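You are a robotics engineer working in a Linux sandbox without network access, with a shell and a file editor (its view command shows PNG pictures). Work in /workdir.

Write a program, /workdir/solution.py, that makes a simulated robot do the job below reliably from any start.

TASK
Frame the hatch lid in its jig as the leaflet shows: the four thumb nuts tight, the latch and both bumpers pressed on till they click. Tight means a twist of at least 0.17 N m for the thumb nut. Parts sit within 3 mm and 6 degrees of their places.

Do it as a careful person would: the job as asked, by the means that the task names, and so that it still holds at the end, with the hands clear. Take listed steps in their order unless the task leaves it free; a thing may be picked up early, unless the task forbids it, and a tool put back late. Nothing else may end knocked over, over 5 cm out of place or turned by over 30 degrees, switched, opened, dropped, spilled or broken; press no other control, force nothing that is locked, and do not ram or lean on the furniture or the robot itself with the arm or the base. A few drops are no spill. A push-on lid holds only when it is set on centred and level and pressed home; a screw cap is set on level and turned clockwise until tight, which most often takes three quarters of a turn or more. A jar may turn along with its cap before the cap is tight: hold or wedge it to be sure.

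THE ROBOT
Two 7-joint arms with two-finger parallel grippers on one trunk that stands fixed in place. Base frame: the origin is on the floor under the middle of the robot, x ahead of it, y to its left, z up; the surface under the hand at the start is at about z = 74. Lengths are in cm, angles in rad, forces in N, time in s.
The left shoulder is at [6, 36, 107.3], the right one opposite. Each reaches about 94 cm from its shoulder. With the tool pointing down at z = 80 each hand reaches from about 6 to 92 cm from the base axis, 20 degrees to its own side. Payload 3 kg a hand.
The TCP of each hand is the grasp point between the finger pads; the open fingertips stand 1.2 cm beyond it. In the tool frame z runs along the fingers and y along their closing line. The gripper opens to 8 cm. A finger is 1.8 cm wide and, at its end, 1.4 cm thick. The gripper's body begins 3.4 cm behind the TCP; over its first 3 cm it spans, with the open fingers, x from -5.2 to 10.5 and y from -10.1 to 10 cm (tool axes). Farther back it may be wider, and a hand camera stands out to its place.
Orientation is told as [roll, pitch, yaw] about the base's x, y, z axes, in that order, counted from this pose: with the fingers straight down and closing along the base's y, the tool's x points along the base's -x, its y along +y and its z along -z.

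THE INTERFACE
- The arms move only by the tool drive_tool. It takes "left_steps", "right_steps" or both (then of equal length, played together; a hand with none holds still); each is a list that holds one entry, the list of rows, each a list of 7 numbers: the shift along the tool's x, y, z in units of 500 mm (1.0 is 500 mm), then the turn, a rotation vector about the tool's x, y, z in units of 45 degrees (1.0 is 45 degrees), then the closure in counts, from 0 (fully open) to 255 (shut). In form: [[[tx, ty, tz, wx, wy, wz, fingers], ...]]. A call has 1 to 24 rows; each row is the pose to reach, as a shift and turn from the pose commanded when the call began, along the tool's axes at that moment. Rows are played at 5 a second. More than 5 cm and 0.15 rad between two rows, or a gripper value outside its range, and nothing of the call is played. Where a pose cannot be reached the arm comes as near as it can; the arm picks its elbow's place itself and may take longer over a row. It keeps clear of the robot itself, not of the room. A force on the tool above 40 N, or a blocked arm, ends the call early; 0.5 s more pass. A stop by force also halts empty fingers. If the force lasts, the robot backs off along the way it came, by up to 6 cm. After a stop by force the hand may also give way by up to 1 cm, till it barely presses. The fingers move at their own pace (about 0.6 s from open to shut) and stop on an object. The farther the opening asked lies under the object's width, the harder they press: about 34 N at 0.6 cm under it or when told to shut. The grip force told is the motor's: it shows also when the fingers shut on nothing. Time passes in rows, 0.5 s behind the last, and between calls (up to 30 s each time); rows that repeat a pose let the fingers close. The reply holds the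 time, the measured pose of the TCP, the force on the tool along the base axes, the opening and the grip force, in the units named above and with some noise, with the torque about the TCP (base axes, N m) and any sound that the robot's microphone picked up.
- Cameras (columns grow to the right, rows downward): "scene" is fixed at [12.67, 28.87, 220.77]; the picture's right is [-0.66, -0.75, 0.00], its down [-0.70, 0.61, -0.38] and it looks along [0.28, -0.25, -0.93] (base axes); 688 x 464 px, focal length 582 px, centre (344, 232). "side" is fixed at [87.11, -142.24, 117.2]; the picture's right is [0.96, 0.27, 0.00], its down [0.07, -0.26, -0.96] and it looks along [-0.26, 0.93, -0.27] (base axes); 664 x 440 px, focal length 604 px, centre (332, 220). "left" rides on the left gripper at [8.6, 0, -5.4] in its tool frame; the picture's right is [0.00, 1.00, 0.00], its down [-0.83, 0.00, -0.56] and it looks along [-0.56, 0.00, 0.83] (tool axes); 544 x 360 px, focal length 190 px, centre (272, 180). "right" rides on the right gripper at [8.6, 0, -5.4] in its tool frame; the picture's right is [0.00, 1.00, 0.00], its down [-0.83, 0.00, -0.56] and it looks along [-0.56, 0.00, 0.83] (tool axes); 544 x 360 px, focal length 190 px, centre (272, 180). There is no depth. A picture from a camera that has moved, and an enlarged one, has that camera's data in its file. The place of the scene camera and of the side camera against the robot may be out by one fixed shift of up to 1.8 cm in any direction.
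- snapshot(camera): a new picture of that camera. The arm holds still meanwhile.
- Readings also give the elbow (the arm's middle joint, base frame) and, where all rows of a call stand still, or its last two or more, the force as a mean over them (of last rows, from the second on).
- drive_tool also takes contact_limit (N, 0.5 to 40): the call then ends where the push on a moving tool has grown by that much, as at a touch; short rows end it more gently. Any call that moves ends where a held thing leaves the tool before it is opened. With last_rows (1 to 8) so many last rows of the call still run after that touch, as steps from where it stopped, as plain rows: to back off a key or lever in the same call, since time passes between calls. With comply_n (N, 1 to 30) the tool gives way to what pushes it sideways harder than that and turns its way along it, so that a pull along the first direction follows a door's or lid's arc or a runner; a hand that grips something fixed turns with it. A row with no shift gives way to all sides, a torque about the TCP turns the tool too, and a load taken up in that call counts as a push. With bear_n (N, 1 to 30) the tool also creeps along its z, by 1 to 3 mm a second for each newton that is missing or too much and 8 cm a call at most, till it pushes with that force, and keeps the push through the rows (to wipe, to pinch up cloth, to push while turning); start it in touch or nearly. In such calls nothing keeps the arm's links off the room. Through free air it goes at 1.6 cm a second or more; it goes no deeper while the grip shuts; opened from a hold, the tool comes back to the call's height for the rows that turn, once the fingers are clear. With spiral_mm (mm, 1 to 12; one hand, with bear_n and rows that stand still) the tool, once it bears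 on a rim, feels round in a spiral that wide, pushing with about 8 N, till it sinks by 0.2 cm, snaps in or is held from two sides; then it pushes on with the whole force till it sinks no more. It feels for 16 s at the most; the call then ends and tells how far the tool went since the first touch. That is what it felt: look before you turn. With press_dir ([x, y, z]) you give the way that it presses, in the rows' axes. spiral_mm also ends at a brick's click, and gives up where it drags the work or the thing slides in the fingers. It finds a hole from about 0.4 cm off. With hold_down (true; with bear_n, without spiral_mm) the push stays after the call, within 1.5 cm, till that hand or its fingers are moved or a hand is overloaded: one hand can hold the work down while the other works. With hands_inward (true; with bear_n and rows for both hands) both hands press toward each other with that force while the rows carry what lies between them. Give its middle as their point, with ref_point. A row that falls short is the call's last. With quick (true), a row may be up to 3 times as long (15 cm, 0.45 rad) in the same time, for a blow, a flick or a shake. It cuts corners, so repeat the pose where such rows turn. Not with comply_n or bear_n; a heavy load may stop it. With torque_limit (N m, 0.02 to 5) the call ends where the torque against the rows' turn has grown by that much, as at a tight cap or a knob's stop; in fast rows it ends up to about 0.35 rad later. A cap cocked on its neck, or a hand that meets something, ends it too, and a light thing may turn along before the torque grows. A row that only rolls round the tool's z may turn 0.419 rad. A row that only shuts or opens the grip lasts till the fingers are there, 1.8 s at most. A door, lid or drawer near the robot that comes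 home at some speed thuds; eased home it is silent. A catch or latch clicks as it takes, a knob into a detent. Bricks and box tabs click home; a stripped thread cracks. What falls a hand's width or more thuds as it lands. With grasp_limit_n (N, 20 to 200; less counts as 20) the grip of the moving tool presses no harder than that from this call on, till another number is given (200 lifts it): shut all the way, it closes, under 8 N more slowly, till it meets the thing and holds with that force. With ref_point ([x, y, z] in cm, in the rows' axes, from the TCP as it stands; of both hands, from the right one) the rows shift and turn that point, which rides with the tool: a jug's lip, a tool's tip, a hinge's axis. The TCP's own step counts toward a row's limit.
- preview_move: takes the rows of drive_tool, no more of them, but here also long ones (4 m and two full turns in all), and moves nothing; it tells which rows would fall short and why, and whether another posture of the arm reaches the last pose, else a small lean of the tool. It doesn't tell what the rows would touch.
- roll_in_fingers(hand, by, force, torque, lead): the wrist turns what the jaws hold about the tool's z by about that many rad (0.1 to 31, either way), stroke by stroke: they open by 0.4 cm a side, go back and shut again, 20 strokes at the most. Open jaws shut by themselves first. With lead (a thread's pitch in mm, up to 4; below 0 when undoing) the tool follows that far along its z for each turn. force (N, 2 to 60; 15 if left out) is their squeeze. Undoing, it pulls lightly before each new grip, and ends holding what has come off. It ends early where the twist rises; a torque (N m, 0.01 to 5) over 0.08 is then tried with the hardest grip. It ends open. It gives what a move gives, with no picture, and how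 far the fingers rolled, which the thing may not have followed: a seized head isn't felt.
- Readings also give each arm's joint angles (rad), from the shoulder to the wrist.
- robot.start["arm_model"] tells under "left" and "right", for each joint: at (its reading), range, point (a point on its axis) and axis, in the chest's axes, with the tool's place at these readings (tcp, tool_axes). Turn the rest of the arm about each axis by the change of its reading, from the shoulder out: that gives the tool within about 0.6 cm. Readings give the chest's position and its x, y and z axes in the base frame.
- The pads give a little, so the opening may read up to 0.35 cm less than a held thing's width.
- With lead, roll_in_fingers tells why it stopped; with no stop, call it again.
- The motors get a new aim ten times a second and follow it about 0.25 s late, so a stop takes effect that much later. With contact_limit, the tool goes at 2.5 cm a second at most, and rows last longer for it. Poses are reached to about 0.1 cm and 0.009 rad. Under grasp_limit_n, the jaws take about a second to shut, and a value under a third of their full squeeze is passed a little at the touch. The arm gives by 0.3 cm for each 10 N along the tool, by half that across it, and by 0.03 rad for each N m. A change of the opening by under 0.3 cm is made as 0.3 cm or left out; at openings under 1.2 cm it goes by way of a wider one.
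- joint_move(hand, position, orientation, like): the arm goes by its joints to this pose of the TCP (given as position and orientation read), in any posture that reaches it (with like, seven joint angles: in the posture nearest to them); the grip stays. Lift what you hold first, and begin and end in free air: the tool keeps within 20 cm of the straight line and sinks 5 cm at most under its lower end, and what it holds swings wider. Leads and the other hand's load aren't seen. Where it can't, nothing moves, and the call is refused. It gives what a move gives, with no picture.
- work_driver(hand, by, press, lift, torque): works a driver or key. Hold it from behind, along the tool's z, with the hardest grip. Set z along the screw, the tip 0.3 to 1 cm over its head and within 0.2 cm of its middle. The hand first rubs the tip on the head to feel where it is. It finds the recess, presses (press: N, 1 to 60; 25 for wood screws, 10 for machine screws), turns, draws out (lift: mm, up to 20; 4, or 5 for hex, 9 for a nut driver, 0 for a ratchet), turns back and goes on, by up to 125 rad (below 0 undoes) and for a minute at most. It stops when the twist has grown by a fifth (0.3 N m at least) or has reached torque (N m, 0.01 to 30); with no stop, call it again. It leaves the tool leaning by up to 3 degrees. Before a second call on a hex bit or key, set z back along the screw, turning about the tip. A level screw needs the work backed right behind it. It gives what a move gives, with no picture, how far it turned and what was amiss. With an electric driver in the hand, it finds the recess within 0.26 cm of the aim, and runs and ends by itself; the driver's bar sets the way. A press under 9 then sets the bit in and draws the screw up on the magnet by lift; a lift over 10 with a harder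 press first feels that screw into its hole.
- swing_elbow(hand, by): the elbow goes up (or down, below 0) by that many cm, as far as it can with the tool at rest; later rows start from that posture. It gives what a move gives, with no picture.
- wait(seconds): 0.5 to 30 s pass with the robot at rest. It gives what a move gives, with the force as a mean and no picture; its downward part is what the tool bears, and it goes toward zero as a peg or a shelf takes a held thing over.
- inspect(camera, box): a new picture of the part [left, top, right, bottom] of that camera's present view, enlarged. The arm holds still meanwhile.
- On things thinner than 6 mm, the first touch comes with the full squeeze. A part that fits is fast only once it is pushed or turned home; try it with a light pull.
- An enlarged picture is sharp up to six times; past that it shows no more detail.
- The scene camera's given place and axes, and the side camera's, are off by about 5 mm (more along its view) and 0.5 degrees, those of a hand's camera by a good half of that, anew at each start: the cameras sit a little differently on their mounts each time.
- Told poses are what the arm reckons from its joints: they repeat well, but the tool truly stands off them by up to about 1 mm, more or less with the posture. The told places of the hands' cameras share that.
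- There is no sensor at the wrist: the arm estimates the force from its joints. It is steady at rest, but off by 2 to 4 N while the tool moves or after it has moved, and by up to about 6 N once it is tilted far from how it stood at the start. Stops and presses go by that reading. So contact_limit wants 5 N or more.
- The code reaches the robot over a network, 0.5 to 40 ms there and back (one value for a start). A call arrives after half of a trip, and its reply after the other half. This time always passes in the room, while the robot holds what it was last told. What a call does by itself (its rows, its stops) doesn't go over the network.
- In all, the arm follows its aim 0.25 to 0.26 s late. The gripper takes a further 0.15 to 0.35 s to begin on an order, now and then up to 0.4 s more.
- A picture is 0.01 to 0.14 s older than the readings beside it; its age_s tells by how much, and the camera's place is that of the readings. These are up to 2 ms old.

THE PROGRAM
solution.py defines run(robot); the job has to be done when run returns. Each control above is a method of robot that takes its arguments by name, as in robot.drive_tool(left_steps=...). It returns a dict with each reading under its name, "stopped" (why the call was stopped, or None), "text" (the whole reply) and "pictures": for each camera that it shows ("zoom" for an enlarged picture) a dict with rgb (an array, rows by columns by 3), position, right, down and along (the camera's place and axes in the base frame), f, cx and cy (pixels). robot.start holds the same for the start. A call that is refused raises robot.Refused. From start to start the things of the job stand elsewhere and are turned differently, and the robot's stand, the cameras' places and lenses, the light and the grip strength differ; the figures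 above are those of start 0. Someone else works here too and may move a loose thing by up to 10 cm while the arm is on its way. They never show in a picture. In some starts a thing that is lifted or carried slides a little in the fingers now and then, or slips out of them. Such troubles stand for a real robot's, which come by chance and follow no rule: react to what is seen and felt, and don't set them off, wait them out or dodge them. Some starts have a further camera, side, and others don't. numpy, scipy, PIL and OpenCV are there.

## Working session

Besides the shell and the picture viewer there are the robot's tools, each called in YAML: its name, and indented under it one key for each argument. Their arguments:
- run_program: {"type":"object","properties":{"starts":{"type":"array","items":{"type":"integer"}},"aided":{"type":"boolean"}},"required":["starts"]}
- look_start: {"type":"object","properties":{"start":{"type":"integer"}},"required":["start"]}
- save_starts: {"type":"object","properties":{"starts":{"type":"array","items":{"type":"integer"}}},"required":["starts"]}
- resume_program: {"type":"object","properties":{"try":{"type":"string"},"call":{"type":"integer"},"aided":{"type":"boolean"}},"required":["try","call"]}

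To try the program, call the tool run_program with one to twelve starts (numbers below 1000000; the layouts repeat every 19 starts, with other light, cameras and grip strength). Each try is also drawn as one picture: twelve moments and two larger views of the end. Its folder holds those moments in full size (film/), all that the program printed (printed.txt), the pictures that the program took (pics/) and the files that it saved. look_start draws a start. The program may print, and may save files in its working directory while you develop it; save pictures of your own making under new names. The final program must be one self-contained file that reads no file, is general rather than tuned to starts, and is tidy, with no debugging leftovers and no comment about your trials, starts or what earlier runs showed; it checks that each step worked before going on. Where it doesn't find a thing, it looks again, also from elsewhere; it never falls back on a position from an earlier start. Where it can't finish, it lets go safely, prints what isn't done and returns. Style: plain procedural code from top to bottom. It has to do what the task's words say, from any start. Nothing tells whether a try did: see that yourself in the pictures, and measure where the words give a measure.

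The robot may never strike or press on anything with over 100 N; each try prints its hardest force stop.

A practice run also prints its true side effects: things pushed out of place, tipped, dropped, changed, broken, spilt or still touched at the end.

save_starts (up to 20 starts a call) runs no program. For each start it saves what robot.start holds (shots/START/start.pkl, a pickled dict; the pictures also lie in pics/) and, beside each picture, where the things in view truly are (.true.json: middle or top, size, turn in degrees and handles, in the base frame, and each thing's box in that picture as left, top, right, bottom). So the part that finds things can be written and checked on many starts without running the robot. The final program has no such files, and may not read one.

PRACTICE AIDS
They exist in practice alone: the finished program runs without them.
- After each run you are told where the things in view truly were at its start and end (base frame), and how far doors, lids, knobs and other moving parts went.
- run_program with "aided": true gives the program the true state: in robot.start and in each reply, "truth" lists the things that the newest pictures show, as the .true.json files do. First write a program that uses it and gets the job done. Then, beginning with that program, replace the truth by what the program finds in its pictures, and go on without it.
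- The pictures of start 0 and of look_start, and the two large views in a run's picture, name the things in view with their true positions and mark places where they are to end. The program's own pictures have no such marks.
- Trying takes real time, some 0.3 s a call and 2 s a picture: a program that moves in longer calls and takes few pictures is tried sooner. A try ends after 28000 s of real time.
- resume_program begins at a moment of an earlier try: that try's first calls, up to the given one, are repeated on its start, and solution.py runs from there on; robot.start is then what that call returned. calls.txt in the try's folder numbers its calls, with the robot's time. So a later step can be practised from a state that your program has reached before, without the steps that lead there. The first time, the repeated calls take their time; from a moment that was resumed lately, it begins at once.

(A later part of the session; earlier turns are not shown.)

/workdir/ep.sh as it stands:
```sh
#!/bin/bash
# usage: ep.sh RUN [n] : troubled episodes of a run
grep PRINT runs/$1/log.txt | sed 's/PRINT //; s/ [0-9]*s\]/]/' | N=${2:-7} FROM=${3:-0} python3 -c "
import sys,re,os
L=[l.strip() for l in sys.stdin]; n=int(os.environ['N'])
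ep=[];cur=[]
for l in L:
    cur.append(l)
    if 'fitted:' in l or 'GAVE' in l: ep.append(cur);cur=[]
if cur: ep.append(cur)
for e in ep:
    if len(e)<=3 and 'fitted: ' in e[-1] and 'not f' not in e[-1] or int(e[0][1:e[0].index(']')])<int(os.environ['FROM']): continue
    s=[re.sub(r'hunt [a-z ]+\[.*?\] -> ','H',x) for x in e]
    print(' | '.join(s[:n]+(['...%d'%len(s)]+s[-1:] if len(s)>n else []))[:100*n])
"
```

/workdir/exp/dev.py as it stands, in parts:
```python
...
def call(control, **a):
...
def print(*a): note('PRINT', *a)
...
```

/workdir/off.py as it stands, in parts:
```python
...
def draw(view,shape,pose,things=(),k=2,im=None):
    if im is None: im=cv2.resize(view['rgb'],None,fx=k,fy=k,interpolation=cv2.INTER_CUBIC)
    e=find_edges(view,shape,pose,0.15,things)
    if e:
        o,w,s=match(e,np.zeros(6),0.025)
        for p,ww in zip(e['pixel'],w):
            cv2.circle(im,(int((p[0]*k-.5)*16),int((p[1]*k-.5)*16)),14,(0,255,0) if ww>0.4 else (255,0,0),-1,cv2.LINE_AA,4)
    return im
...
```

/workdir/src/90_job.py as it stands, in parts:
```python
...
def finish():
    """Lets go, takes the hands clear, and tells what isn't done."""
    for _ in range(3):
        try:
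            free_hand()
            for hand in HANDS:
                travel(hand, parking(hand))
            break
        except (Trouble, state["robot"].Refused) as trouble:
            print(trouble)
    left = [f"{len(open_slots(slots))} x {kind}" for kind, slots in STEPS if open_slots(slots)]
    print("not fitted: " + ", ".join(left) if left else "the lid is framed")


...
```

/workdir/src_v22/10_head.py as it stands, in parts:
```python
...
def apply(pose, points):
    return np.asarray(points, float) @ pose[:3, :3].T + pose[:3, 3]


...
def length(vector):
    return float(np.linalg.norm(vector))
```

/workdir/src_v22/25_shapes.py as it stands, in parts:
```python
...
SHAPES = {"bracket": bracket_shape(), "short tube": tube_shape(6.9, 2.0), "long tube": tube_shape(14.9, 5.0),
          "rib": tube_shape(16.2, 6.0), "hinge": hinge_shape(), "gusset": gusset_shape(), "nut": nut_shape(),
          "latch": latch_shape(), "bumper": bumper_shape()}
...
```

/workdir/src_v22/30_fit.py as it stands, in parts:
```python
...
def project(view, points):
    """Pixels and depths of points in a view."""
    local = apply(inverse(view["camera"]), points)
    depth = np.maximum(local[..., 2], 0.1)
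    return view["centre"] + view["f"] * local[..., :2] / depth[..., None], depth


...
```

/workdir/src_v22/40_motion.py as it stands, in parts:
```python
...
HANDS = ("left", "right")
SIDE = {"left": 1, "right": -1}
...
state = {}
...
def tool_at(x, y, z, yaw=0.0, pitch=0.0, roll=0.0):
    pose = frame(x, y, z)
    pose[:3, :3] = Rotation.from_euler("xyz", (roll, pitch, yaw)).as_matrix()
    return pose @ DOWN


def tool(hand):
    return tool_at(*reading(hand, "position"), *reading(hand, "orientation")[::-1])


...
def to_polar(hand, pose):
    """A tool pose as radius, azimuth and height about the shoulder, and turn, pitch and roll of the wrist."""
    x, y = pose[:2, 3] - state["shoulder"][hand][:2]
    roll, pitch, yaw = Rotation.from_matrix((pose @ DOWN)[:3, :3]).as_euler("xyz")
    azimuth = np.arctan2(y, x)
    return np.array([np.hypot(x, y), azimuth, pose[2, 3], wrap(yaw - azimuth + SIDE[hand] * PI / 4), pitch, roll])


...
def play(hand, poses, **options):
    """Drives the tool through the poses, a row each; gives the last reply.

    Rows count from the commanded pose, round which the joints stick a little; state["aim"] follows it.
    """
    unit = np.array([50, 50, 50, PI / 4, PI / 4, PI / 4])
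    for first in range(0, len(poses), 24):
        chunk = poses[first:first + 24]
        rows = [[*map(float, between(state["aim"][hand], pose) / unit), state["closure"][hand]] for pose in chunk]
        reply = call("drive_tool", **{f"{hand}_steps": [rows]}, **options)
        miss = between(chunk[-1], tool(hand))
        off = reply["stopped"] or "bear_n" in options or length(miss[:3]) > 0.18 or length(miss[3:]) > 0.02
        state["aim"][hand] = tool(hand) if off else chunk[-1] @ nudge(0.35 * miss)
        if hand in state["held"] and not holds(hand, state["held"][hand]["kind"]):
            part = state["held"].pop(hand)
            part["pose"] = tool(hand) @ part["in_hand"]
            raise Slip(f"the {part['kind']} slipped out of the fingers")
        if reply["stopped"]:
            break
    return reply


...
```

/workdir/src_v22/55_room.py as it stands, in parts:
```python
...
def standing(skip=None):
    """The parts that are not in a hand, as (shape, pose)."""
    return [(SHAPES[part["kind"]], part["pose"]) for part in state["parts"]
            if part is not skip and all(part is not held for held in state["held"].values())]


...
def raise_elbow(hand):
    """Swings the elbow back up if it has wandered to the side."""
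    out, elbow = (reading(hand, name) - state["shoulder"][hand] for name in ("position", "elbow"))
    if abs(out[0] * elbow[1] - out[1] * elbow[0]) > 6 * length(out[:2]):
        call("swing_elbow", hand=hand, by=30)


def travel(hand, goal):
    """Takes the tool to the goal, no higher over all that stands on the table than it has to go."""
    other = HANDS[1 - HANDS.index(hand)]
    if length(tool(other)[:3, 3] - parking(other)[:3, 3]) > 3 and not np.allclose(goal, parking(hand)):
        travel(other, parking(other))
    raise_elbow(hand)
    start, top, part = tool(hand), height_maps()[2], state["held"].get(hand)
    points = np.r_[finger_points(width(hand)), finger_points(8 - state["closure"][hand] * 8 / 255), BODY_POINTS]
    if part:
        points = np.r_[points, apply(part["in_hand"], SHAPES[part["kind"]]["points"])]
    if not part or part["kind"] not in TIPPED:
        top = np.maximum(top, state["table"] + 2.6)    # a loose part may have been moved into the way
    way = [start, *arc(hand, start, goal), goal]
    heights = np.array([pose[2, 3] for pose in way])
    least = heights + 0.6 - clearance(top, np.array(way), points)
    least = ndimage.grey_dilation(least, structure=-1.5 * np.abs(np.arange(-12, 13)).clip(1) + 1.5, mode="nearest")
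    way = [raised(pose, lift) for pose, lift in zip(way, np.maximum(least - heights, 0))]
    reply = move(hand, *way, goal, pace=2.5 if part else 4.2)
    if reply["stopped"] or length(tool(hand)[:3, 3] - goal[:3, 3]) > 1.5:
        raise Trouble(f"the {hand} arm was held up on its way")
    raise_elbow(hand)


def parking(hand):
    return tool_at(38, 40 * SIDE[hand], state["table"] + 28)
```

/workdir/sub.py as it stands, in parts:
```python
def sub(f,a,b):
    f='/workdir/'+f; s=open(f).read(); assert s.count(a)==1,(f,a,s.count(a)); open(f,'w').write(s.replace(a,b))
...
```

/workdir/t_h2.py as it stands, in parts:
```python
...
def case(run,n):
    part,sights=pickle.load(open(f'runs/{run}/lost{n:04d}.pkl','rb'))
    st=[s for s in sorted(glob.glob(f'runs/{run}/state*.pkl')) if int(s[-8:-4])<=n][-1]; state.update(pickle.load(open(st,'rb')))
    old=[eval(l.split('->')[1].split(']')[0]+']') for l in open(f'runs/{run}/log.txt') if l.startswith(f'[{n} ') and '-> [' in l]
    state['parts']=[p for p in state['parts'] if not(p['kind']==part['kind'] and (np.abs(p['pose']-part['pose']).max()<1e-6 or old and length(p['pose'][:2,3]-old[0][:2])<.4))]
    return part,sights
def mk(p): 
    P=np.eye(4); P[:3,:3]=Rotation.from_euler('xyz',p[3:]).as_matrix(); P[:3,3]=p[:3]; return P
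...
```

```bash
cd /workdir && cat src/25_shapes.py src/30_fit.py; cat off.py t_h2.py
```

```text
# ------------------------------------------------------------------ the parts and the lid
# A part's frame has its origin on its underside, at its middle or its corner hole.

TUBE = 1.27      # side of the square tube
PLATE = 0.25     # thickness of the hinge strip and the gussets
HOLE = 0.31      # radius of the drilled holes
LID_TOP = 0.9    # height of the lid's sheet over the table
CORNER_HOLES = [(0, 0), (3.6, 0), (0, 3.6)]


def tube_shape(size, hole_at):
    shape, outline = new_shape(), rectangle(-size / 2, size / 2, -TUBE / 2, TUBE / 2)
    add_prism(shape, outline, 0, TUBE)
    add_outline(shape, outline, TUBE)
    add_outline(shape, outline, 0, 0.5)
    for x in (-hole_at, hole_at):
        add_ring(shape, x, 0, TUBE, HOLE)
    for x in (-size / 2, size / 2):
        for y in (-TUBE / 2, TUBE / 2):
            add_line(shape, (x, y, 0), (x, y, TUBE))
    return dict(shape, face=outline, face_z=TUBE, holes=[(-hole_at, 0), (hole_at, 0)])


def bracket_shape():
    shape, k, end = new_shape(), TUBE / 2, 6.0 - TUBE / 2
    outline = [(-k, -k), (end, -k), (end, k), (k, k), (k, end), (-k, end)]
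    add_prism(shape, rectangle(-k, end, -k, k), 0, TUBE)
    add_prism(shape, rectangle(-k, k, -k, end), 0, TUBE)
    add_outline(shape, outline, TUBE)
    add_outline(shape, outline, 0, 0.5)
    for x, y in CORNER_HOLES:
        add_ring(shape, x, y, TUBE, HOLE)
    for x, y in outline:
        add_line(shape, (x, y, 0), (x, y, TUBE))
    return dict(shape, face=outline, face_z=TUBE, holes=CORNER_HOLES)


def plate_shape(outline, holes, tab, tab_foot, tab_top):
    """A drilled plate with an upright tab: a gusset or the hinge."""
    shape = new_shape()
    add_prism(shape, outline, 0, PLATE)
    add_outline(shape, outline, PLATE, 0.3)
    for x, y in holes:
        add_ring(shape, x, y, PLATE, HOLE)
    add_prism(shape, tab, 0, tab_top)
    add_outline(shape, tab, tab_top, 0.4)
    for x, y in tab:
        add_line(shape, (x, y, tab_foot), (x, y, tab_top))
    return dict(shape, face=outline, face_z=PLATE, holes=holes)


def gusset_shape():
    tab = [((out - along) / 2 ** 0.5, (out + along) / 2 ** 0.5) for out, along in rectangle(4.05, 4.25, -2.5, 2.5)]
    outline = [(-0.8, -0.8), (5.8, -0.8), (5.8, 0.2), (0.2, 5.8), (-0.8, 5.8)]
    return plate_shape(outline, CORNER_HOLES, tab, PLATE, 1.3)


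def hinge_shape():
    holes = [(0, y) for y in (-12.9, -9.3, 9.3, 12.9)]
    shape = plate_shape(rectangle(-0.9, 0.9, -13.8, 13.8), holes, rectangle(0.95, 1.15, -8, 8), 0.6, 2.6)
    add_prism(shape, rectangle(0.8, 1.3, -8, 8), 0, 0.55)
    return shape


def circle(radius):
    return [(radius * np.cos(t), radius * np.sin(t)) for t in np.arange(16) * PI / 8]


def nut_shape():
    shape = new_shape()
    add_post(shape, 0, 0, 0, 1.0, 0.6, 0.6)
    add_post(shape, 0, 0, 1.0, 1.66, 1.24, 1.24)
    for z, radius, count in ((0, 0.6, 20), (1.0, 1.24, 24), (1.77, 1.11, 40), (1.77, HOLE, 24)):
        add_ring(shape, 0, 0, z, radius, count)
    return dict(shape, face=circle(1.2), face_z=1.77, holes=[(0, 0)])


def bumper_shape():
    shape = new_shape()
    for z0, z1, r0, r1 in ((0, 0.73, 0.845, 0.845), (0.73, 1.23, 0.845, 0.8), (1.23, 1.44, 0.8, 0.61)):
        add_post(shape, 0, 0, z0, z1, r0, r1)
    for z, radius, count in ((0, 0.845, 40), (0.73, 0.845, 20), (1.44, 0.61, 24)):
        add_ring(shape, 0, 0, z, radius, count)
    return dict(shape, face=circle(0.88), face_z=0.7, holes=[(0, 0)])


def latch_shape():
    shape, body = new_shape(), rectangle(-1.7, 1.7, -2, 2)
    plate, tongue = rectangle(-0.6, 1.0, -1.1, 1.1), rectangle(-3.57, -1.75, -0.67, 0.67)
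    add_prism(shape, body, 0, 2.68)
    add_outline(shape, body, 0, 0.2)
    for x, y in body:
        add_line(shape, (x, y, 0), (x, y, 0.75), 0.2)
    add_outline(shape, rectangle(-1.63, 1.63, -1.93, 1.93), 2.69, 0.4)
    add_prism(shape, plate, 2.68, 2.8)
    add_outline(shape, plate, 2.8, 0.12)
    add_prism(shape, tongue, 1.5, 2.24)
    add_outline(shape, tongue, 2.24, 0.3)
    face = [(1.7, -2), (1.7, 2), (-1.7, 2), (-1.7, 0.7), (-3.6, 0.7), (-3.6, -0.7), (-1.7, -0.7), (-1.7, -2)]
    return dict(shape, face=face, face_z=2.0, holes=[(0, -1.1), (0, 1.1)])


def lid_shape():
    """The sheet with its pins; x points to the hinge side, and z counts from the sheet's top."""
    shape, outline = new_shape(), rectangle(-9.89, 9.89, -13.89, 13.89)
    add_prism(shape, outline, -LID_TOP, 0)
    add_outline(shape, outline, 0, 0.3)
    pins = [(-5.8, y, 0.8) for y in (-1.1, 1.1)]
    for a, b in itertools.product((-1, 1), repeat=2):
        pins += [(8.9 * a, 12.9 * b, 2.58), (8.9 * a, 9.3 * b, 1.8), (5.3 * a, 12.9 * b, 1.8),
                 (8.9 * a, 5.0 * b, 2.0 if a < 0 else 1.15), (2.0 * a, 12.9 * b, 1.15), (6.0 * a, 4.5 * b, 1.15)]
    for x, y, top in pins:
        radius, tip = (0.295, 0.2) if top > 2.5 else (0.255, 0.122)
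        add_post(shape, x, y, 0, top - 0.19, radius, radius)
        add_post(shape, x, y, top - 0.19, top, radius, tip)
        add_ring(shape, x, y, top, tip, 8)
        add_ring(shape, x, y, 0, radius, 10)
    return dict(shape, face=outline, face_z=0.0, pins=np.array(pins))


def jig_shape():
    """The wooden blocks round the lid's corners, in the lid's frame."""
    shape = new_shape()
    for a, b in itertools.product((-1, 1), repeat=2):
        add_prism(shape, rectangle(9.9 * a, 11.5 * a, 9.0 * b, 15.5 * b), -LID_TOP, 0.1)
        add_prism(shape, rectangle(5.0 * a, 11.5 * a, 13.9 * b, 15.5 * b), -LID_TOP, 0.1)
    return shape


def leaflet_shape():
    """The leaflet on its easel; the origin is the middle of its foot, and it leans back along x."""
    shape, back, half, top = new_shape(), 15.5, 21.4, 27.3
    add_line(shape, (0, -half, 0.2), (0, half, 0.2), 0.5)
    for y in (-half, half):
        add_line(shape, (0, y, 0.2), (back, y, top), 0.3)
    for x in np.arange(0, back, 0.5):
        shape["corners"].append(np.array([(*at, (x + 0.5) * top / back) for at in rectangle(x, back + 3, -half, half)]))
    return shape


def hand_shape(opening):
    """The fingers and the front of the gripper's body, in the tool's frame."""
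    shape = new_shape()
    for side in (-1, 1):
        tip = ((-0.02, 1.25), (1.45, 1.25), (-0.02, -1.0), (2.0, -1.0))
        shank = ((0.2, -0.8), (2.3, -0.2), (0.6, -3.6), (4.0, -3.6))
        for half, section in ((1.0, tip), (1.25, shank)):
            add_solid(shape, [(x, side * (opening / 2 + y), z) for x in (-half, half) for y, z in section])
    add_prism(shape, rectangle(-3, 3, -10, 10), -6, -3.3)
    return shape


LID, JIG, LEAFLET = lid_shape(), jig_shape(), leaflet_shape()
SHAPES = {"bracket": bracket_shape(), "short tube": tube_shape(6.9, 2.0), "long tube": tube_shape(14.9, 5.0),
          "rib": tube_shape(16.2, 6.0), "hinge": hinge_shape(), "gusset": gusset_shape(), "nut": nut_shape(),
          "latch": latch_shape(), "bumper": bumper_shape()}



def holes_of(kind):
    return np.array([(x, y, 0) for x, y in SHAPES[kind]["holes"]])


def on_ground(kind, turn):
    """The pose at which a part that is turned so just touches the plane z = 0."""
    return frame(z=-apply(turn, np.concatenate(SHAPES[kind]["corners"]))[:, 2].min()) @ turn

# ------------------------------------------------------------------ fitting a model to pictures

def project(view, points):
    """Pixels and depths of points in a view."""
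    local = apply(inverse(view["camera"]), points)
    depth = np.maximum(local[..., 2], 0.1)
    return view["centre"] + view["f"] * local[..., :2] / depth[..., None], depth


def outline_points(shape, eye):
    """The shape's edge points and directions, with the flanks of its posts as seen from eye."""
    points, along = [shape["points"]], [shape["along"]]
    for x, y, z0, z1, r0, r1 in shape["posts"]:
        slope = (r1 - r0) / (z1 - z0)
        lean = (r0 + slope * (eye[2] - z0)) / max(np.hypot(eye[0] - x, eye[1] - y), 0.01)
        count = int(np.clip((z1 - z0) / 0.12, 2, 12))
        share = (np.arange(count) + 0.5)[:, None] / count
        for side in (-1, 1) if abs(lean) < 0.95 else ():
            turn = np.arctan2(eye[1] - y, eye[0] - x) + side * np.arccos(lean)
            a = np.array([x + r0 * np.cos(turn), y + r0 * np.sin(turn), z0])
            b = np.array([x + r1 * np.cos(turn), y + r1 * np.sin(turn), z1])
            points.append(a + share * (b - a))
            along.append(np.tile((b - a) / length(b - a), (count, 1)))
    return np.concatenate(points), np.concatenate(along)


def hidden(points, eye, things, inset=0.012):
    """Which points lie behind a solid of things, a list of (shape, pose), as seen from eye."""
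    out = np.zeros(len(points), bool)
    for shape, pose in things:
        back = inverse(pose)
        start, end = apply(back, points), apply(back, eye)
        for planes in shape["solids"]:
            a = start @ planes[:, :3].T + planes[:, 3] + inset
            b = planes[:, :3] @ end + planes[:, 3] + inset
            cross = a / np.where(np.abs(a - b) < 1e-9, 1e-9, a - b)
            enter = np.where(a > 0, np.where(b > 0, 2.0, cross), 0.0).max(1)
            leave = np.where((a <= 0) & (b > 0), cross, 1.0).min(1)
            out |= enter < leave
    return out


def tones(view):
    """Log brightness and two colour ratios of the picture, lightly smoothed."""
    if "tones" not in view:
        r, g, b = cv2.split(np.log(cv2.GaussianBlur(view["rgb"].astype(np.float32), (0, 0), 0.8) + 12))
        view["tones"] = cv2.merge([(r + g + b) / 3, 0.9 * (r - b), 0.9 * (g - (r + b) / 2)])
    return view["tones"]


def find_edges(view, shape, pose, reach, things):
    """Looks across each visible edge point for steps in the picture, up to reach cm either way."""
    eye = view["camera"][:3, 3]
    own, along = outline_points(shape, apply(inverse(pose), eye))
    points = apply(pose, own)
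    pixel, depth = project(view, points)
    tangent = project(view, apply(pose, own + 0.01 * along))[0] - pixel
    scale = view["f"] / depth
    stretch = np.linalg.norm(tangent, axis=1) + 1e-9
    height, width = view["rgb"].shape[:2]
    keep = np.flatnonzero((pixel > 4).all(1) & (pixel < (width - 4, height - 4)).all(1) & (stretch > 0.002 * scale))
    keep = keep[~hidden(points[keep], eye, [(shape, pose)] + list(things) + view["hand"])]
    if len(keep) < 4:
        return None
    own, points, pixel, scale = own[keep], points[keep], pixel[keep], scale[keep]
    tangent = tangent[keep] / stretch[keep, None]
    normal = np.c_[-tangent[:, 1], tangent[:, 0]]
    span = int(np.clip(reach * np.median(scale), 5, 70)) + 2
    across = np.arange(-span, span + 1)
    strips = []
    for aside in (-1.5, 0.0, 1.5):
        at = (pixel[:, None] + across[:, None] * normal[:, None] + aside * tangent[:, None] - 0.5).astype(np.float32)
        strips.append(cv2.remap(tones(view), at, None, cv2.INTER_LINEAR, borderMode=cv2.BORDER_REPLICATE))
    mean = sum(strips) / 3
    step = np.linalg.norm(mean[:, 2:] - mean[:, :-2], axis=2) / 2
    askew = np.linalg.norm(strips[2] - strips[0], axis=2)[:, 1:-1] / 3
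    before, here, after = step[:, :-2], step[:, 1:-1], step[:, 2:]
    clean = np.maximum(here - askew[:, 1:-1], 0) * ((here >= before) & (here > after))
    offset = across[2:-2] + np.clip(0.5 * (before - after) / np.minimum(before - 2 * here + after, -1e-9), -0.5, 0.5)
    local = apply(inverse(view["camera"]), points)
    gain = scale[:, None] * np.c_[normal, -(normal * local[:, :2]).sum(1) / local[:, 2]]
    gain_own = gain @ view["camera"][:3, :3].T @ pose[:3, :3]
    return dict(strength=clean ** 2 / (clean ** 2 + 0.018 ** 2), offset=offset, scale=scale, pixel=pixel,
                slopes=np.c_[gain_own, np.cross(own, gain_own)])


def best_guess(edges, guesses, blur):
    """The row of guesses (pose steps) that lays most edge points on steps in the pictures."""
    score = np.zeros(len(guesses))
    for found in edges:
        sigma = max(1.0, blur * np.median(found["scale"]))
        size = found["strength"].shape[1]
        near = np.exp(-0.5 * (np.arange(-int(2.5 * sigma), int(2.5 * sigma) + 1) / sigma) ** 2)
        likely = np.exp(ndimage.grey_dilation(np.log(found["strength"] + 1e-3), structure=np.log(near)[None]))
        likely = np.pad(likely, ((0, 0), (1, 1)))
        rows = np.arange(0, len(likely), 1 + len(likely) // 400)
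        column = np.rint(guesses @ found["slopes"][rows].T + size // 2 + 1).astype(int)
        score += likely[rows, np.clip(column, 0, size + 1)].sum(1) * len(likely) / len(rows)
    return guesses[np.argmax(score)]


def match(found, step, blur):
    """For each edge point, the likeliest step in the picture: its offset, its weight and the tolerance."""
    sigma = np.hypot(0.7, blur * found["scale"])
    miss = found["offset"] - (found["slopes"] @ step)[:, None]
    likely = found["strength"] * np.exp(-0.5 * (miss / sigma[:, None]) ** 2)
    pick = np.arange(len(likely)), likely.argmax(1)
    return found["offset"][pick], likely[pick], sigma


def fit(shape, pose, views, search, free, things=()):
    """Fits a shape to the views; gives its pose, the share of its edges that were found, and their number.

    search: how far the pose may be out along its six ways; free: how far each may give in the fine fit.
    """
    radius = np.linalg.norm(shape["points"], axis=1).mean()
    lever = np.array([1, 1, 1, radius, radius, radius])
    wide, give, total = np.array(search, float) * lever, np.maximum(free, 1e-7), np.zeros(6)
    for stage in range(3):
        reach = max(length(wide), 0.15) * 1.1 if stage == 0 else 0.15
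        edges = [found for view in views for found in [find_edges(view, shape, pose, reach, things)] if found]
        if not edges:
            return pose, 0.0, 0
        step, blur = np.zeros(6), 0.04
        if stage == 0 and wide.any():
            blur = max(0.04, (np.prod(2 * wide[wide > 0]) / 3000) ** (1 / np.count_nonzero(wide)) * 0.7)
            ticks = [np.linspace(-w, w, 2 * int(np.ceil(0.7 * w / blur)) + 1) for w in wide]
            step = best_guess(edges, np.array(list(itertools.product(*ticks))) / lever, blur)
            total -= step
        for blur in np.geomspace(blur, 0.015, 5):
            normal, target = np.diag(give ** -2.0), -total / give ** 2
            for found in edges:
                offset, weight, sigma = match(found, step, blur)
                weighted = found["slopes"].T * (weight / sigma ** 2 / 4)
                normal, target = normal + weighted @ found["slopes"], target + weighted @ offset
            step = np.linalg.solve(normal, target)
        total += step
        pose = pose @ nudge(step)
    weights = np.concatenate([match(found, step, 0.025)[1] for found in edges])
    return pose, float(weights.mean()), len(weights)
import pickle,glob,json,time,sys
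for f in sorted(glob.glob('/workdir/src/*.py')): exec(compile(open(f).read(),f,'exec'))
from PIL import Image
from mont import mont
def survey_views(s):
    V=pickle.load(open(glob.glob(f'/workdir/runs/00[67]_start{s}/survey.pkl')[0],'rb'))
    H=hand_shape(8.0)
    for v in V: v['hand']=[(H,v['tool'])]
    return V
def truth(s):
    return json.load(open(f'/workdir/shots/{s}/pics/000_scene.true.json'))['things']
def draw(view,shape,pose,things=(),k=2,im=None):
    if im is None: im=cv2.resize(view['rgb'],None,fx=k,fy=k,interpolation=cv2.INTER_CUBIC)
    e=find_edges(view,shape,pose,0.15,things)
    if e:
        o,w,s=match(e,np.zeros(6),0.025)
        for p,ww in zip(e['pixel'],w):
            cv2.circle(im,(int((p[0]*k-.5)*16),int((p[1]*k-.5)*16)),14,(0,255,0) if ww>0.4 else (255,0,0),-1,cv2.LINE_AA,4)
    return im
def load_state(run,n=None):
    f=sorted(glob.glob(f'/workdir/runs/{run}/state*.pkl'))[-1] if n is None else f'/workdir/runs/{run}/state{n:04d}.pkl'
    state.update(pickle.load(open(f,'rb')))
def pic_name(run,call):
    calls=[int(l.split()[0]) for l in open(f'/workdir/runs/{run}/calls.txt') if 'inspect' in l]
    names=sorted((f.split('/')[-1][:-9] for f in glob.glob(f'/workdir/runs/{run}/pics/*_zoom.png')),key=int)
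    return dict(zip(calls[::-1],names[::-1]))[call]
def pic_view(run,name,hand,opening=8.0):
    if isinstance(name,int): name=pic_name(run,name)
    j=json.load(open(f'/workdir/runs/{run}/pics/{name}_zoom.json')); told=camera_pose(j)
    return dict(rgb=np.array(Image.open(f'/workdir/runs/{run}/pics/{name}_zoom.png').convert('RGB')),f=j['f'],centre=np.array([j['cx'],j['cy']]),camera=told@state['mount_error'][hand],hand=[(hand_shape(opening),told@inverse(state['mount'][hand]))])
from off import *
def p6(P): return np.r_[P[:3, 3], Rotation.from_matrix(P[:3, :3]).as_euler('xyz')].round(2).tolist()
def case(run,n):
    part,sights=pickle.load(open(f'runs/{run}/lost{n:04d}.pkl','rb'))
    st=[s for s in sorted(glob.glob(f'runs/{run}/state*.pkl')) if int(s[-8:-4])<=n][-1]; state.update(pickle.load(open(st,'rb')))
    old=[eval(l.split('->')[1].split(']')[0]+']') for l in open(f'runs/{run}/log.txt') if l.startswith(f'[{n} ') and '-> [' in l]
    state['parts']=[p for p in state['parts'] if not(p['kind']==part['kind'] and (np.abs(p['pose']-part['pose']).max()<1e-6 or old and length(p['pose'][:2,3]-old[0][:2])<.4))]
    return part,sights
def mk(p): 
    P=np.eye(4); P[:3,:3]=Rotation.from_euler('xyz',p[3:]).as_matrix(); P[:3,3]=p[:3]; return P
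if __name__=='__main__':
  for run,n,true in (('022_start72',153,[51.93,-11.6,75.0,0,0,.4]),('022_start64',944,[61.82,-24.05,74.88,3.05,1.53,-1.33])):
    me,sights=case(run,n); k=me['kind']
    pose,share=fit_lying(k,mk(true),sights,standing(me)); print('true',p6(pose),share,[round(fit(SHAPES[k],pose,v,(0.12,.12,.12,0,0,0),(.05,.05,.05,.01,.01,.01))[1],2) for v in sights], state['lid'][2,3])
    for g in likely_poses(k,sights,me['pose'][:2,3],height_maps(me)[0]):
        p,s=fit_lying(k,g,sights,standing(me)); print('  ',p6(g),p6(p),round(s,2))
    ims=[draw(min(vs,key=lambda v:length(project(v,pose[:3,3])[0]-(272,180))),SHAPES[k],pose,k=2) for vs in sights]
    cs=[project(min(vs,key=lambda v:length(project(v,pose[:3,3])[0]-(272,180))),apply(pose,SHAPES[k]['points']).mean(0))[0]*2 for vs in sights]
    Image.fromarray(np.hstack([np.array(Image.fromarray(im).crop((c[0]-210,c[1]-180,c[0]+210,c[1]+180))) for im,c in zip(ims,cs)])).save(f'/tmp/c{n}.png')
  W=Image.new('RGB',(1260,720)); W.paste(Image.open('/tmp/c153.png'),(0,0)); W.paste(Image.open('/tmp/c944.png'),(0,360)); W.save('/tmp/m.png')
```

```bash
cd /workdir && cat > lookat.py <<'EOF'
# usage: lookat.py RUN:N:x:y[:half] ... -> rows of the three sights, cropped round the place
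from t_h2 import *
def crop(sights,at,half=8,size=400,over=None):
    out=[]
    for vs in sights:
        # re-project all views of the sight into one virtual camera that looks at the place
        eye=vs[0]['camera'][:3,3]; z=(at-eye)/length(at-eye); x=np.cross(z,[1,0,0]) ; x/=length(x); y=np.cross(z,x)
        cam=np.eye(4); cam[:3,:3]=np.c_[x,y,z]; cam[:3,3]=eye; f=size/2*length(at-eye)/half
        u,v=np.meshgrid(np.arange(size)+.5-size/2,np.arange(size)+.5-size/2); P=apply(cam,np.dstack([u/f,v/f,np.ones_like(u)]))
        im=np.zeros((size,size,3),np.uint8)
        for w in vs:
            px=(project(w,P)[0]-.5).astype(np.float32); h,wd=w['rgb'].shape[:2]
            ok=(px>=0).all(2)&(px<(wd-1,h-1)).all(2); im[ok]=cv2.remap(w['rgb'],px,None,cv2.INTER_CUBIC)[ok]
        V=dict(rgb=im,f=f,centre=np.array([size/2,size/2]),camera=cam,hand=vs[0]['hand'])
        if over: im=draw(V,over[0],over[1],over[2],k=1)
        out.append(im)
    return np.hstack(out)
if __name__=='__main__':
    rows=[]
    for a in sys.argv[1:]:
        run,n,x,y,*r=a.split(':'); part,sights=case(run,int(n)); over=None
        if len(r)>1: over=(SHAPES[part['kind']],mk(eval(r[1])),standing(part))
        rows.append(crop(sights,np.array([float(x),float(y),state['table']+1]),float(r[0]) if r else 8,over=over))
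    im=Image.fromarray(np.vstack(rows)); im.thumbnail((1200,1200)); im.save('/tmp/m.png')
EOF
python3 lookat.py 023_start73:285:66:19:11 023_start74:281:63:30:11 023_start80:312:64:17:11
```

```text
(no output)
```

View /tmp/m.png

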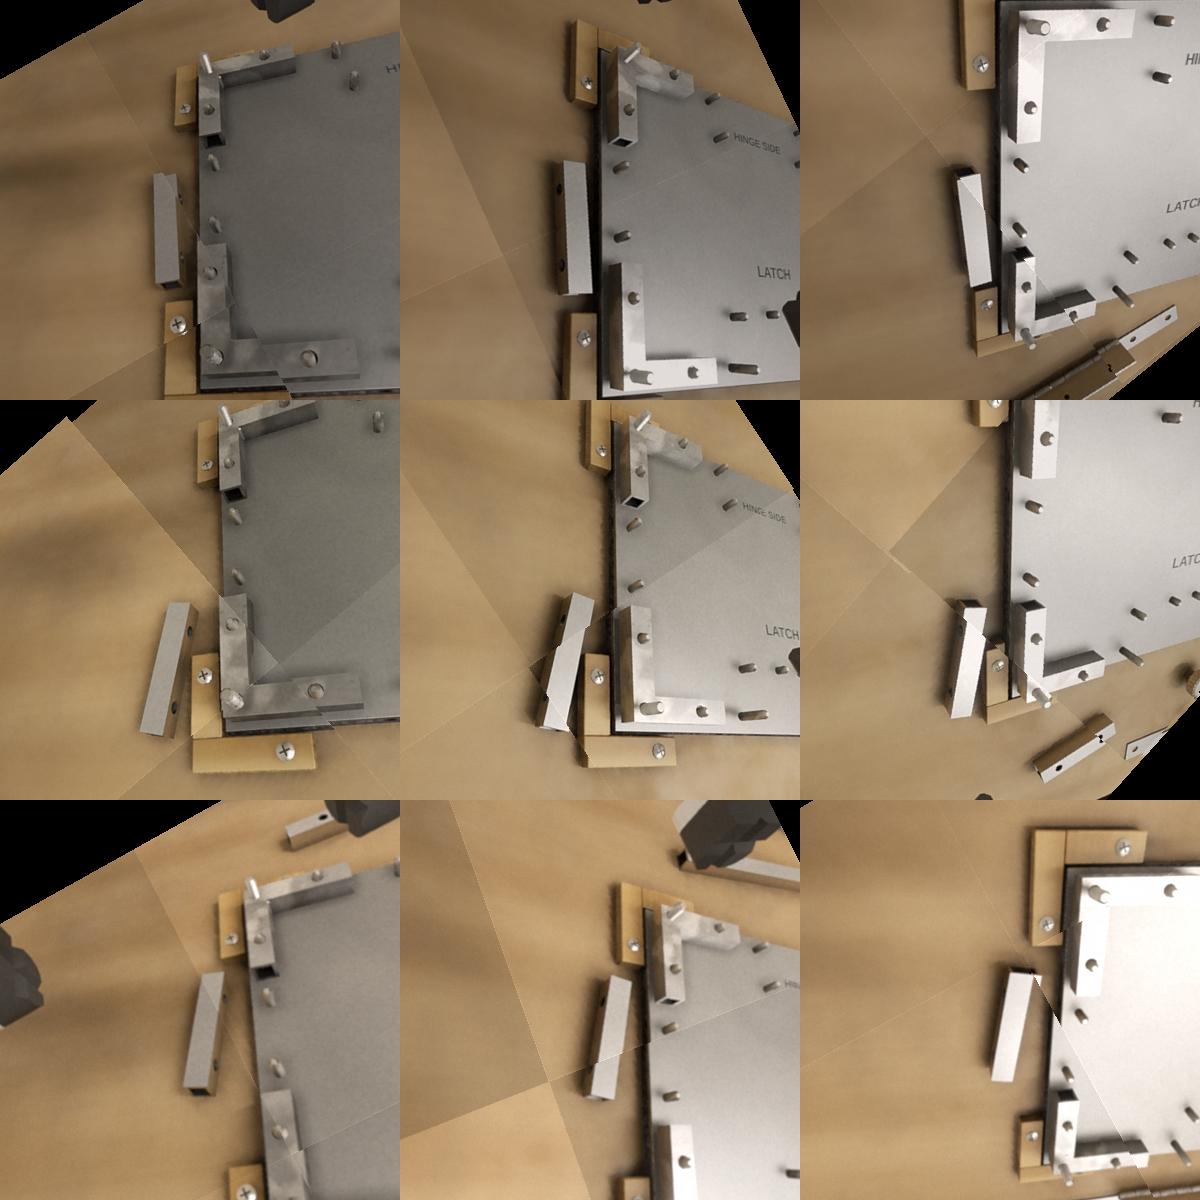

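```bash
cd /workdir && for r in runs/01[5-7]_* runs/02[1-3]_*; do grep -A40 "PRINT the .* slipped" $r/log.txt | grep -E "slipped out|PRINT hunt|CALL drive.*left the tool" | grep -A1 "slipped out" | grep -v '^--' | sed 's/PRINT //; s/ [0-9]*s\]/]/; s/ out of the fingers//' | paste - - | sed "s|^|$(basename $r) |" | cut -c1-170; done; grep -h "left the tool" runs/02[1-3]*/log.txt | cut -c1-200 | head -30
```

```text
017_start19 [212] the long tube slipped	[244] CALL drive_tool {} row 5 (right hand): the held thing left the tool {} t 273.4 [68.85, -51.29, 77.55] F [-1.1, -1.5, -2.0] w
017_start19 [244] the long tube slipped	
017_start28 [221] the short tube slipped	[329] CALL drive_tool {} row 12 (right hand): the held thing left the tool {} t 350.9 [71.93, -7.23, 78.86] F [0.0, -0.9, -0.1] w
017_start28 [329] the rib slipped	
021_start42 [426] the gusset slipped	[443] hunt gusset [47.7, 26.3, 77.0] -> [45.28, 29.14, 74.03, 0.0, -0.0, 0.25] 0.88
022_start58 [203] the short tube slipped	[220] hunt short tube [55.5, 37.9, 77.2] -> [53.87, 41.08, 73.96, -0.0, 0.0, 2.38] 0.73
022_start63 [482] the gusset slipped	[499] hunt gusset [37.6, 9.3, 77.4] -> [38.18, 9.3, 73.94, 0.0, 0.01, 1.53] 0.79
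022_start64 [178] the bracket slipped	[195] hunt bracket [71.7, -8.7, 77.3] -> [69.66, -6.24, 74.92, 0.0, 0.0, 1.1] 0.83
022_start64 [627] the nut slipped	[644] hunt nut [55.9, -24.6, 76.3] -> [52.17, -26.41, 74.08, -0.01, 0.0, -0.0] 0.75
022_start64 [927] the bumper slipped	[944] hunt bumper [60.2, -15.5, 78.6] -> [61.6, -23.35, 75.17, 3.12, -0.07, -3.14] 0.49
022_start67 [115] the bracket slipped	[132] hunt bracket [67.5, 15.8, 77.3] -> [68.21, 16.19, 74.0, -0.01, -0.0, -0.52] 0.82
022_start67 [287] the long tube slipped	[304] hunt long tube [80.3, -35.5, 77.6] -> [79.82, -37.86, 76.1, -0.05, -0.28, 1.17] 0.83
022_start67 [344] the rib slipped	[361] hunt rib [68.3, -35.1, 77.2] -> [67.58, -33.63, 74.01, 0.01, 0.0, 0.21] 0.93
022_start67 [371] the rib slipped	[388] hunt rib [67.9, -31.5, 77.3] -> [67.75, -32.73, 73.99, 0.01, 0.0, 0.35] 0.93
022_start67 [577] the nut slipped	[594] hunt nut [59.7, -35.7, 76.1] -> [58.94, -42.53, 74.08, 0.0, 0.02, -0.0] 0.66
022_start68 [252] the long tube slipped	[270] hunt long tube [70.2, 2.0, 74.9] -> [70.13, 1.95, 73.97, 0.0, 0.0, 1.88] 0.75
022_start71 [140] the bracket slipped	[157] hunt bracket [78.1, 4.2, 77.3] -> [80.34, 7.41, 74.03, 0.01, -0.01, -1.4] 0.7
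022_start71 [222] the short tube slipped	[240] hunt short tube [63.3, 22.5, 77.2] -> [63.26, 25.5, 74.01, 0.02, 0.01, 2.23] 0.71
022_start72 [134] the bracket slipped	[153] hunt bracket [52.0, -12.9, 78.4] -> [51.98, -11.96, 75.85, 0.29, 0.21, 0.08] 0.33
022_start72 [518] the gusset slipped	[536] hunt gusset [68.9, 21.6, 77.2] -> [70.39, 23.91, 73.96, -0.0, -0.01, -2.2] 0.89
023_start75 [2972] the bumper slipped	[2990] hunt bumper [65.1, -10.0, 78.1] -> [74.39, -13.4, 74.89, 3.11, 1.46, 0.1] 0.62
023_start76 [126] the bracket slipped	[143] hunt bracket [63.1, 12.6, 77.1] -> [66.99, 14.5, 73.87, 0.03, -0.04, -2.06] 0.58
023_start84 [341] the short tube slipped	[356] hunt short tube [31.1, 29.6, 77.2] -> [29.1, 30.44, 74.44, 0.02, 0.04, 2.5] 0.65
023_start85 [529] the long tube slipped	[546] hunt long tube [72.8, 5.1, 78.1] -> [71.15, 1.66, 75.7, 0.07, 0.11, 1.94] 0.76
023_start85 [1150] the nut slipped	[1167] hunt nut [73.6, -20.8, 76.1] -> [72.04, -27.47, 74.02, -0.01, -0.02, 0.0] 0.69
[426 363s] CALL drive_tool {} row 5 (left hand): the held thing left the tool {} t 403.6 [49.66, 29.96, 78.68] F [-2.0, 2.3, 1.1] w 0.0
[203 315s] CALL drive_tool {} row 12 (left hand): the held thing left the tool {} t 232.4 [55.57, 37.85, 78.62] F [0.9, 0.3, 0.2] w 0.0
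[178 298s] CALL drive_tool {} row 7 (right hand): the held thing left the tool {} t 210.7 [72.34, -6.54, 78.79] F [0.6, -0.4, -1.9] w 0.0
[627 1075s] CALL drive_tool {} row 6 (right hand): the held thing left the tool {} t 726.6 [55.86, -24.61, 78.12] F [0.4, 2.1, -0.6] w 0.0
[927 2158s] CALL drive_tool {} row 4 (right hand): the held thing left the tool {} t 1205.2 [60.1, -15.55, 80.2] F [-0.1, -0.8, -0.7] w 0.0
[115 204s] CALL drive_tool {} row 5 (left hand): the held thing left the tool {} t 116.4 [69.44, 14.73, 78.71] F [-1.0, 1.3, -0.7] w 0.0
[287 359s] CALL drive_tool {} row 8 (right hand): the held thing left the tool {} t 307.6 [80.22, -35.62, 79.26] F [1.5, -0.2, -0.6] w 0.0
[344 412s] CALL drive_tool {} row 4 (right hand): the held thing left the tool {} t 362.9 [68.3, -35.12, 78.68] F [0.4, -1.1, 0.2] w 0.0
[371 443s] CALL drive_tool {} row 5 (right hand): the held thing left the tool {} t 395.2 [67.89, -31.55, 78.72] F [-0.2, -0.6, 0.4] w 0.0
[577 602s] CALL drive_tool {} row 6 (right hand): the held thing left the tool {} t 576.0 [59.67, -35.69, 77.94] F [1.9, -0.6, 0.6] w 0.0
[252 385s] CALL drive_tool {} row 2 (left hand): the held thing left the tool {} t 297.7 [69.09, 3.91, 76.81] F [-1.8, 1.1, -1.5] w 0.0
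[140 284s] CALL drive_tool {} row 4 (left hand): the held thing left the tool {} t 168.9 [78.79, 2.38, 78.9] F [-0.1, 1.0, -1.6] w 0.0
[222 362s] CALL drive_tool {} row 15 (left hand): the held thing left the tool {} t 271.7 [63.31, 22.47, 78.77] F [-1.3, 1.0, -0.7] w 0.0
[134 301s] CALL drive_tool {} row 18 (left hand): the held thing left the tool {} t 169.5 [54.18, -12.98, 79.83] F [-2.4, -0.3, -2.8] w 0.0
[518 689s] CALL drive_tool {} row 6 (left hand): the held thing left the tool {} t 572.4 [70.35, 17.73, 78.81] F [-4.1, -0.4, -2.3] w 0.0
[2972 7553s] CALL drive_tool {} row 15 (right hand): the held thing left the tool {} t 5348.7 [64.89, -10.18, 79.83] F [-1.2, -2.1, -0.7] w 0.0
[126 203s] CALL drive_tool {} row 4 (left hand): the held thing left the tool {} t 145.1 [62.17, 10.58, 78.48] F [0.4, 0.9, -0.8] w 0.0
[341 398s] CALL drive_tool {} row 4 (left hand): the held thing left the tool {} t 385.3 [31.42, 29.4, 79.06] F [-1.3, -0.9, -0.3] w 0.0
[529 783s] CALL drive_tool {} row 5 (left hand): the held thing left the tool {} t 700.6 [72.55, 7.1, 79.56] F [1.2, 1.1, -1.1] w 0.0
[1150 1639s] CALL drive_tool {} row 5 (right hand): the held thing left the tool {} t 1422.2 [73.7, -20.88, 77.92] F [1.1, 0.5, 0.8] w 0.0
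```

```bash
cd /workdir && cat sub.py
python3 - <<'EOF'
from sub import *
f='src/55_room.py'
sub(f,'''def travel(hand, goal):
    """Takes the tool to the goal, no higher over all that stands on the table than it has to go."""
    other = HANDS[1 - HANDS.index(hand)]
    if length(tool(other)[:3, 3] - parking(other)[:3, 3]) > 3 and not np.allclose(goal, parking(hand)):
        travel(other, parking(other))
    raise_elbow(hand)''','''def fly(hand, goal):
    """Takes the tool to the goal, no higher over all that stands on the table than it has to go."""
    raise_elbow(hand)''')
sub(f,'''def parking(hand):
    return tool_at(38, 40 * SIDE[hand], state["table"] + 28)
''','''def park(hand):
    """Folds the arm in front of its shoulder. It turns there first, as the elbow swings wide if it does both at once."""
    ahead, folded = (tool_at(x, 38 * SIDE[hand], state["table"] + 28) for x in (56, 38))
    if length(tool(hand)[:3, 3] - folded[:3, 3]) > 3:
        if abs(to_polar(hand, tool(hand))[1]) > 0.1 or tool(hand)[0, 3] > 50:
            fly(hand, ahead)
        call("swing_elbow", hand=hand, by=30)
        fly(hand, folded)


def travel(hand, goal):
    """Gets the other arm out of the way and takes the tool to the goal."""
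    park(HANDS[1 - HANDS.index(hand)])
    fly(hand, goal)
''')
f='src/90_job.py'
sub(f,"                travel(hand, parking(hand))\n","                park(hand)\n")
EOF
grep -n "parking" src/* exp/*; python3 - <<'EOF'
import json,glob
for s in range(19):
    t=json.load(open(f'/workdir/shots/{s}/pics/000_scene.true.json'))['things']
    print(s,[ (k['name'],[round(v) for v in (k.get('middle') or k.get('top'))]) for k in t if 'sheet' in k['name'] or 'jig' in k['name']][:1],end='; ')
EOF
```

```text
def sub(f,a,b):
    f='/workdir/'+f; s=open(f).read(); assert s.count(a)==1,(f,a,s.count(a)); open(f,'w').write(s.replace(a,b))
def cut(f,a,b,new):
    f='/workdir/'+f; s=open(f).read(); i=s.index(a); j=s.index(b,i) if b else len(s); open(f,'w').write(s[:i]+new+s[j:])
exp/t2.py:23:        for hand in HANDS: travel(hand, parking(hand))
exp/t4.py:38:        for hand in HANDS: travel(hand, parking(hand))
exp/t5.py:7:    for goal in (tool_at(55, -12, 86, -1.0), parking(h), tool_at(70, 42, 86, 1.5), tool_at(68, -10, 86, -3.1), tool_at(42, 45, 86, 0.5), tool_at(45, 5, 86, -2.5), tool_at(30, 30, 86, 1.0), tool_at(65, -10, 86, 0.5), parking(h)):
0 []; 1 []; 2 []; 3 []; 4 []; 5 []; 6 []; 7 []; 8 []; 9 []; 10 []; 11 []; 12 []; 13 []; 14 []; 15 []; 16 []; 17 []; 18 []; 
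```

```bash
cd /workdir && python3 lookat.py 023_start75:698:56:0:17 023_start76:1602:58:-4:17 023_start80:1491:57:-3:8
```

```text
(no output)
```

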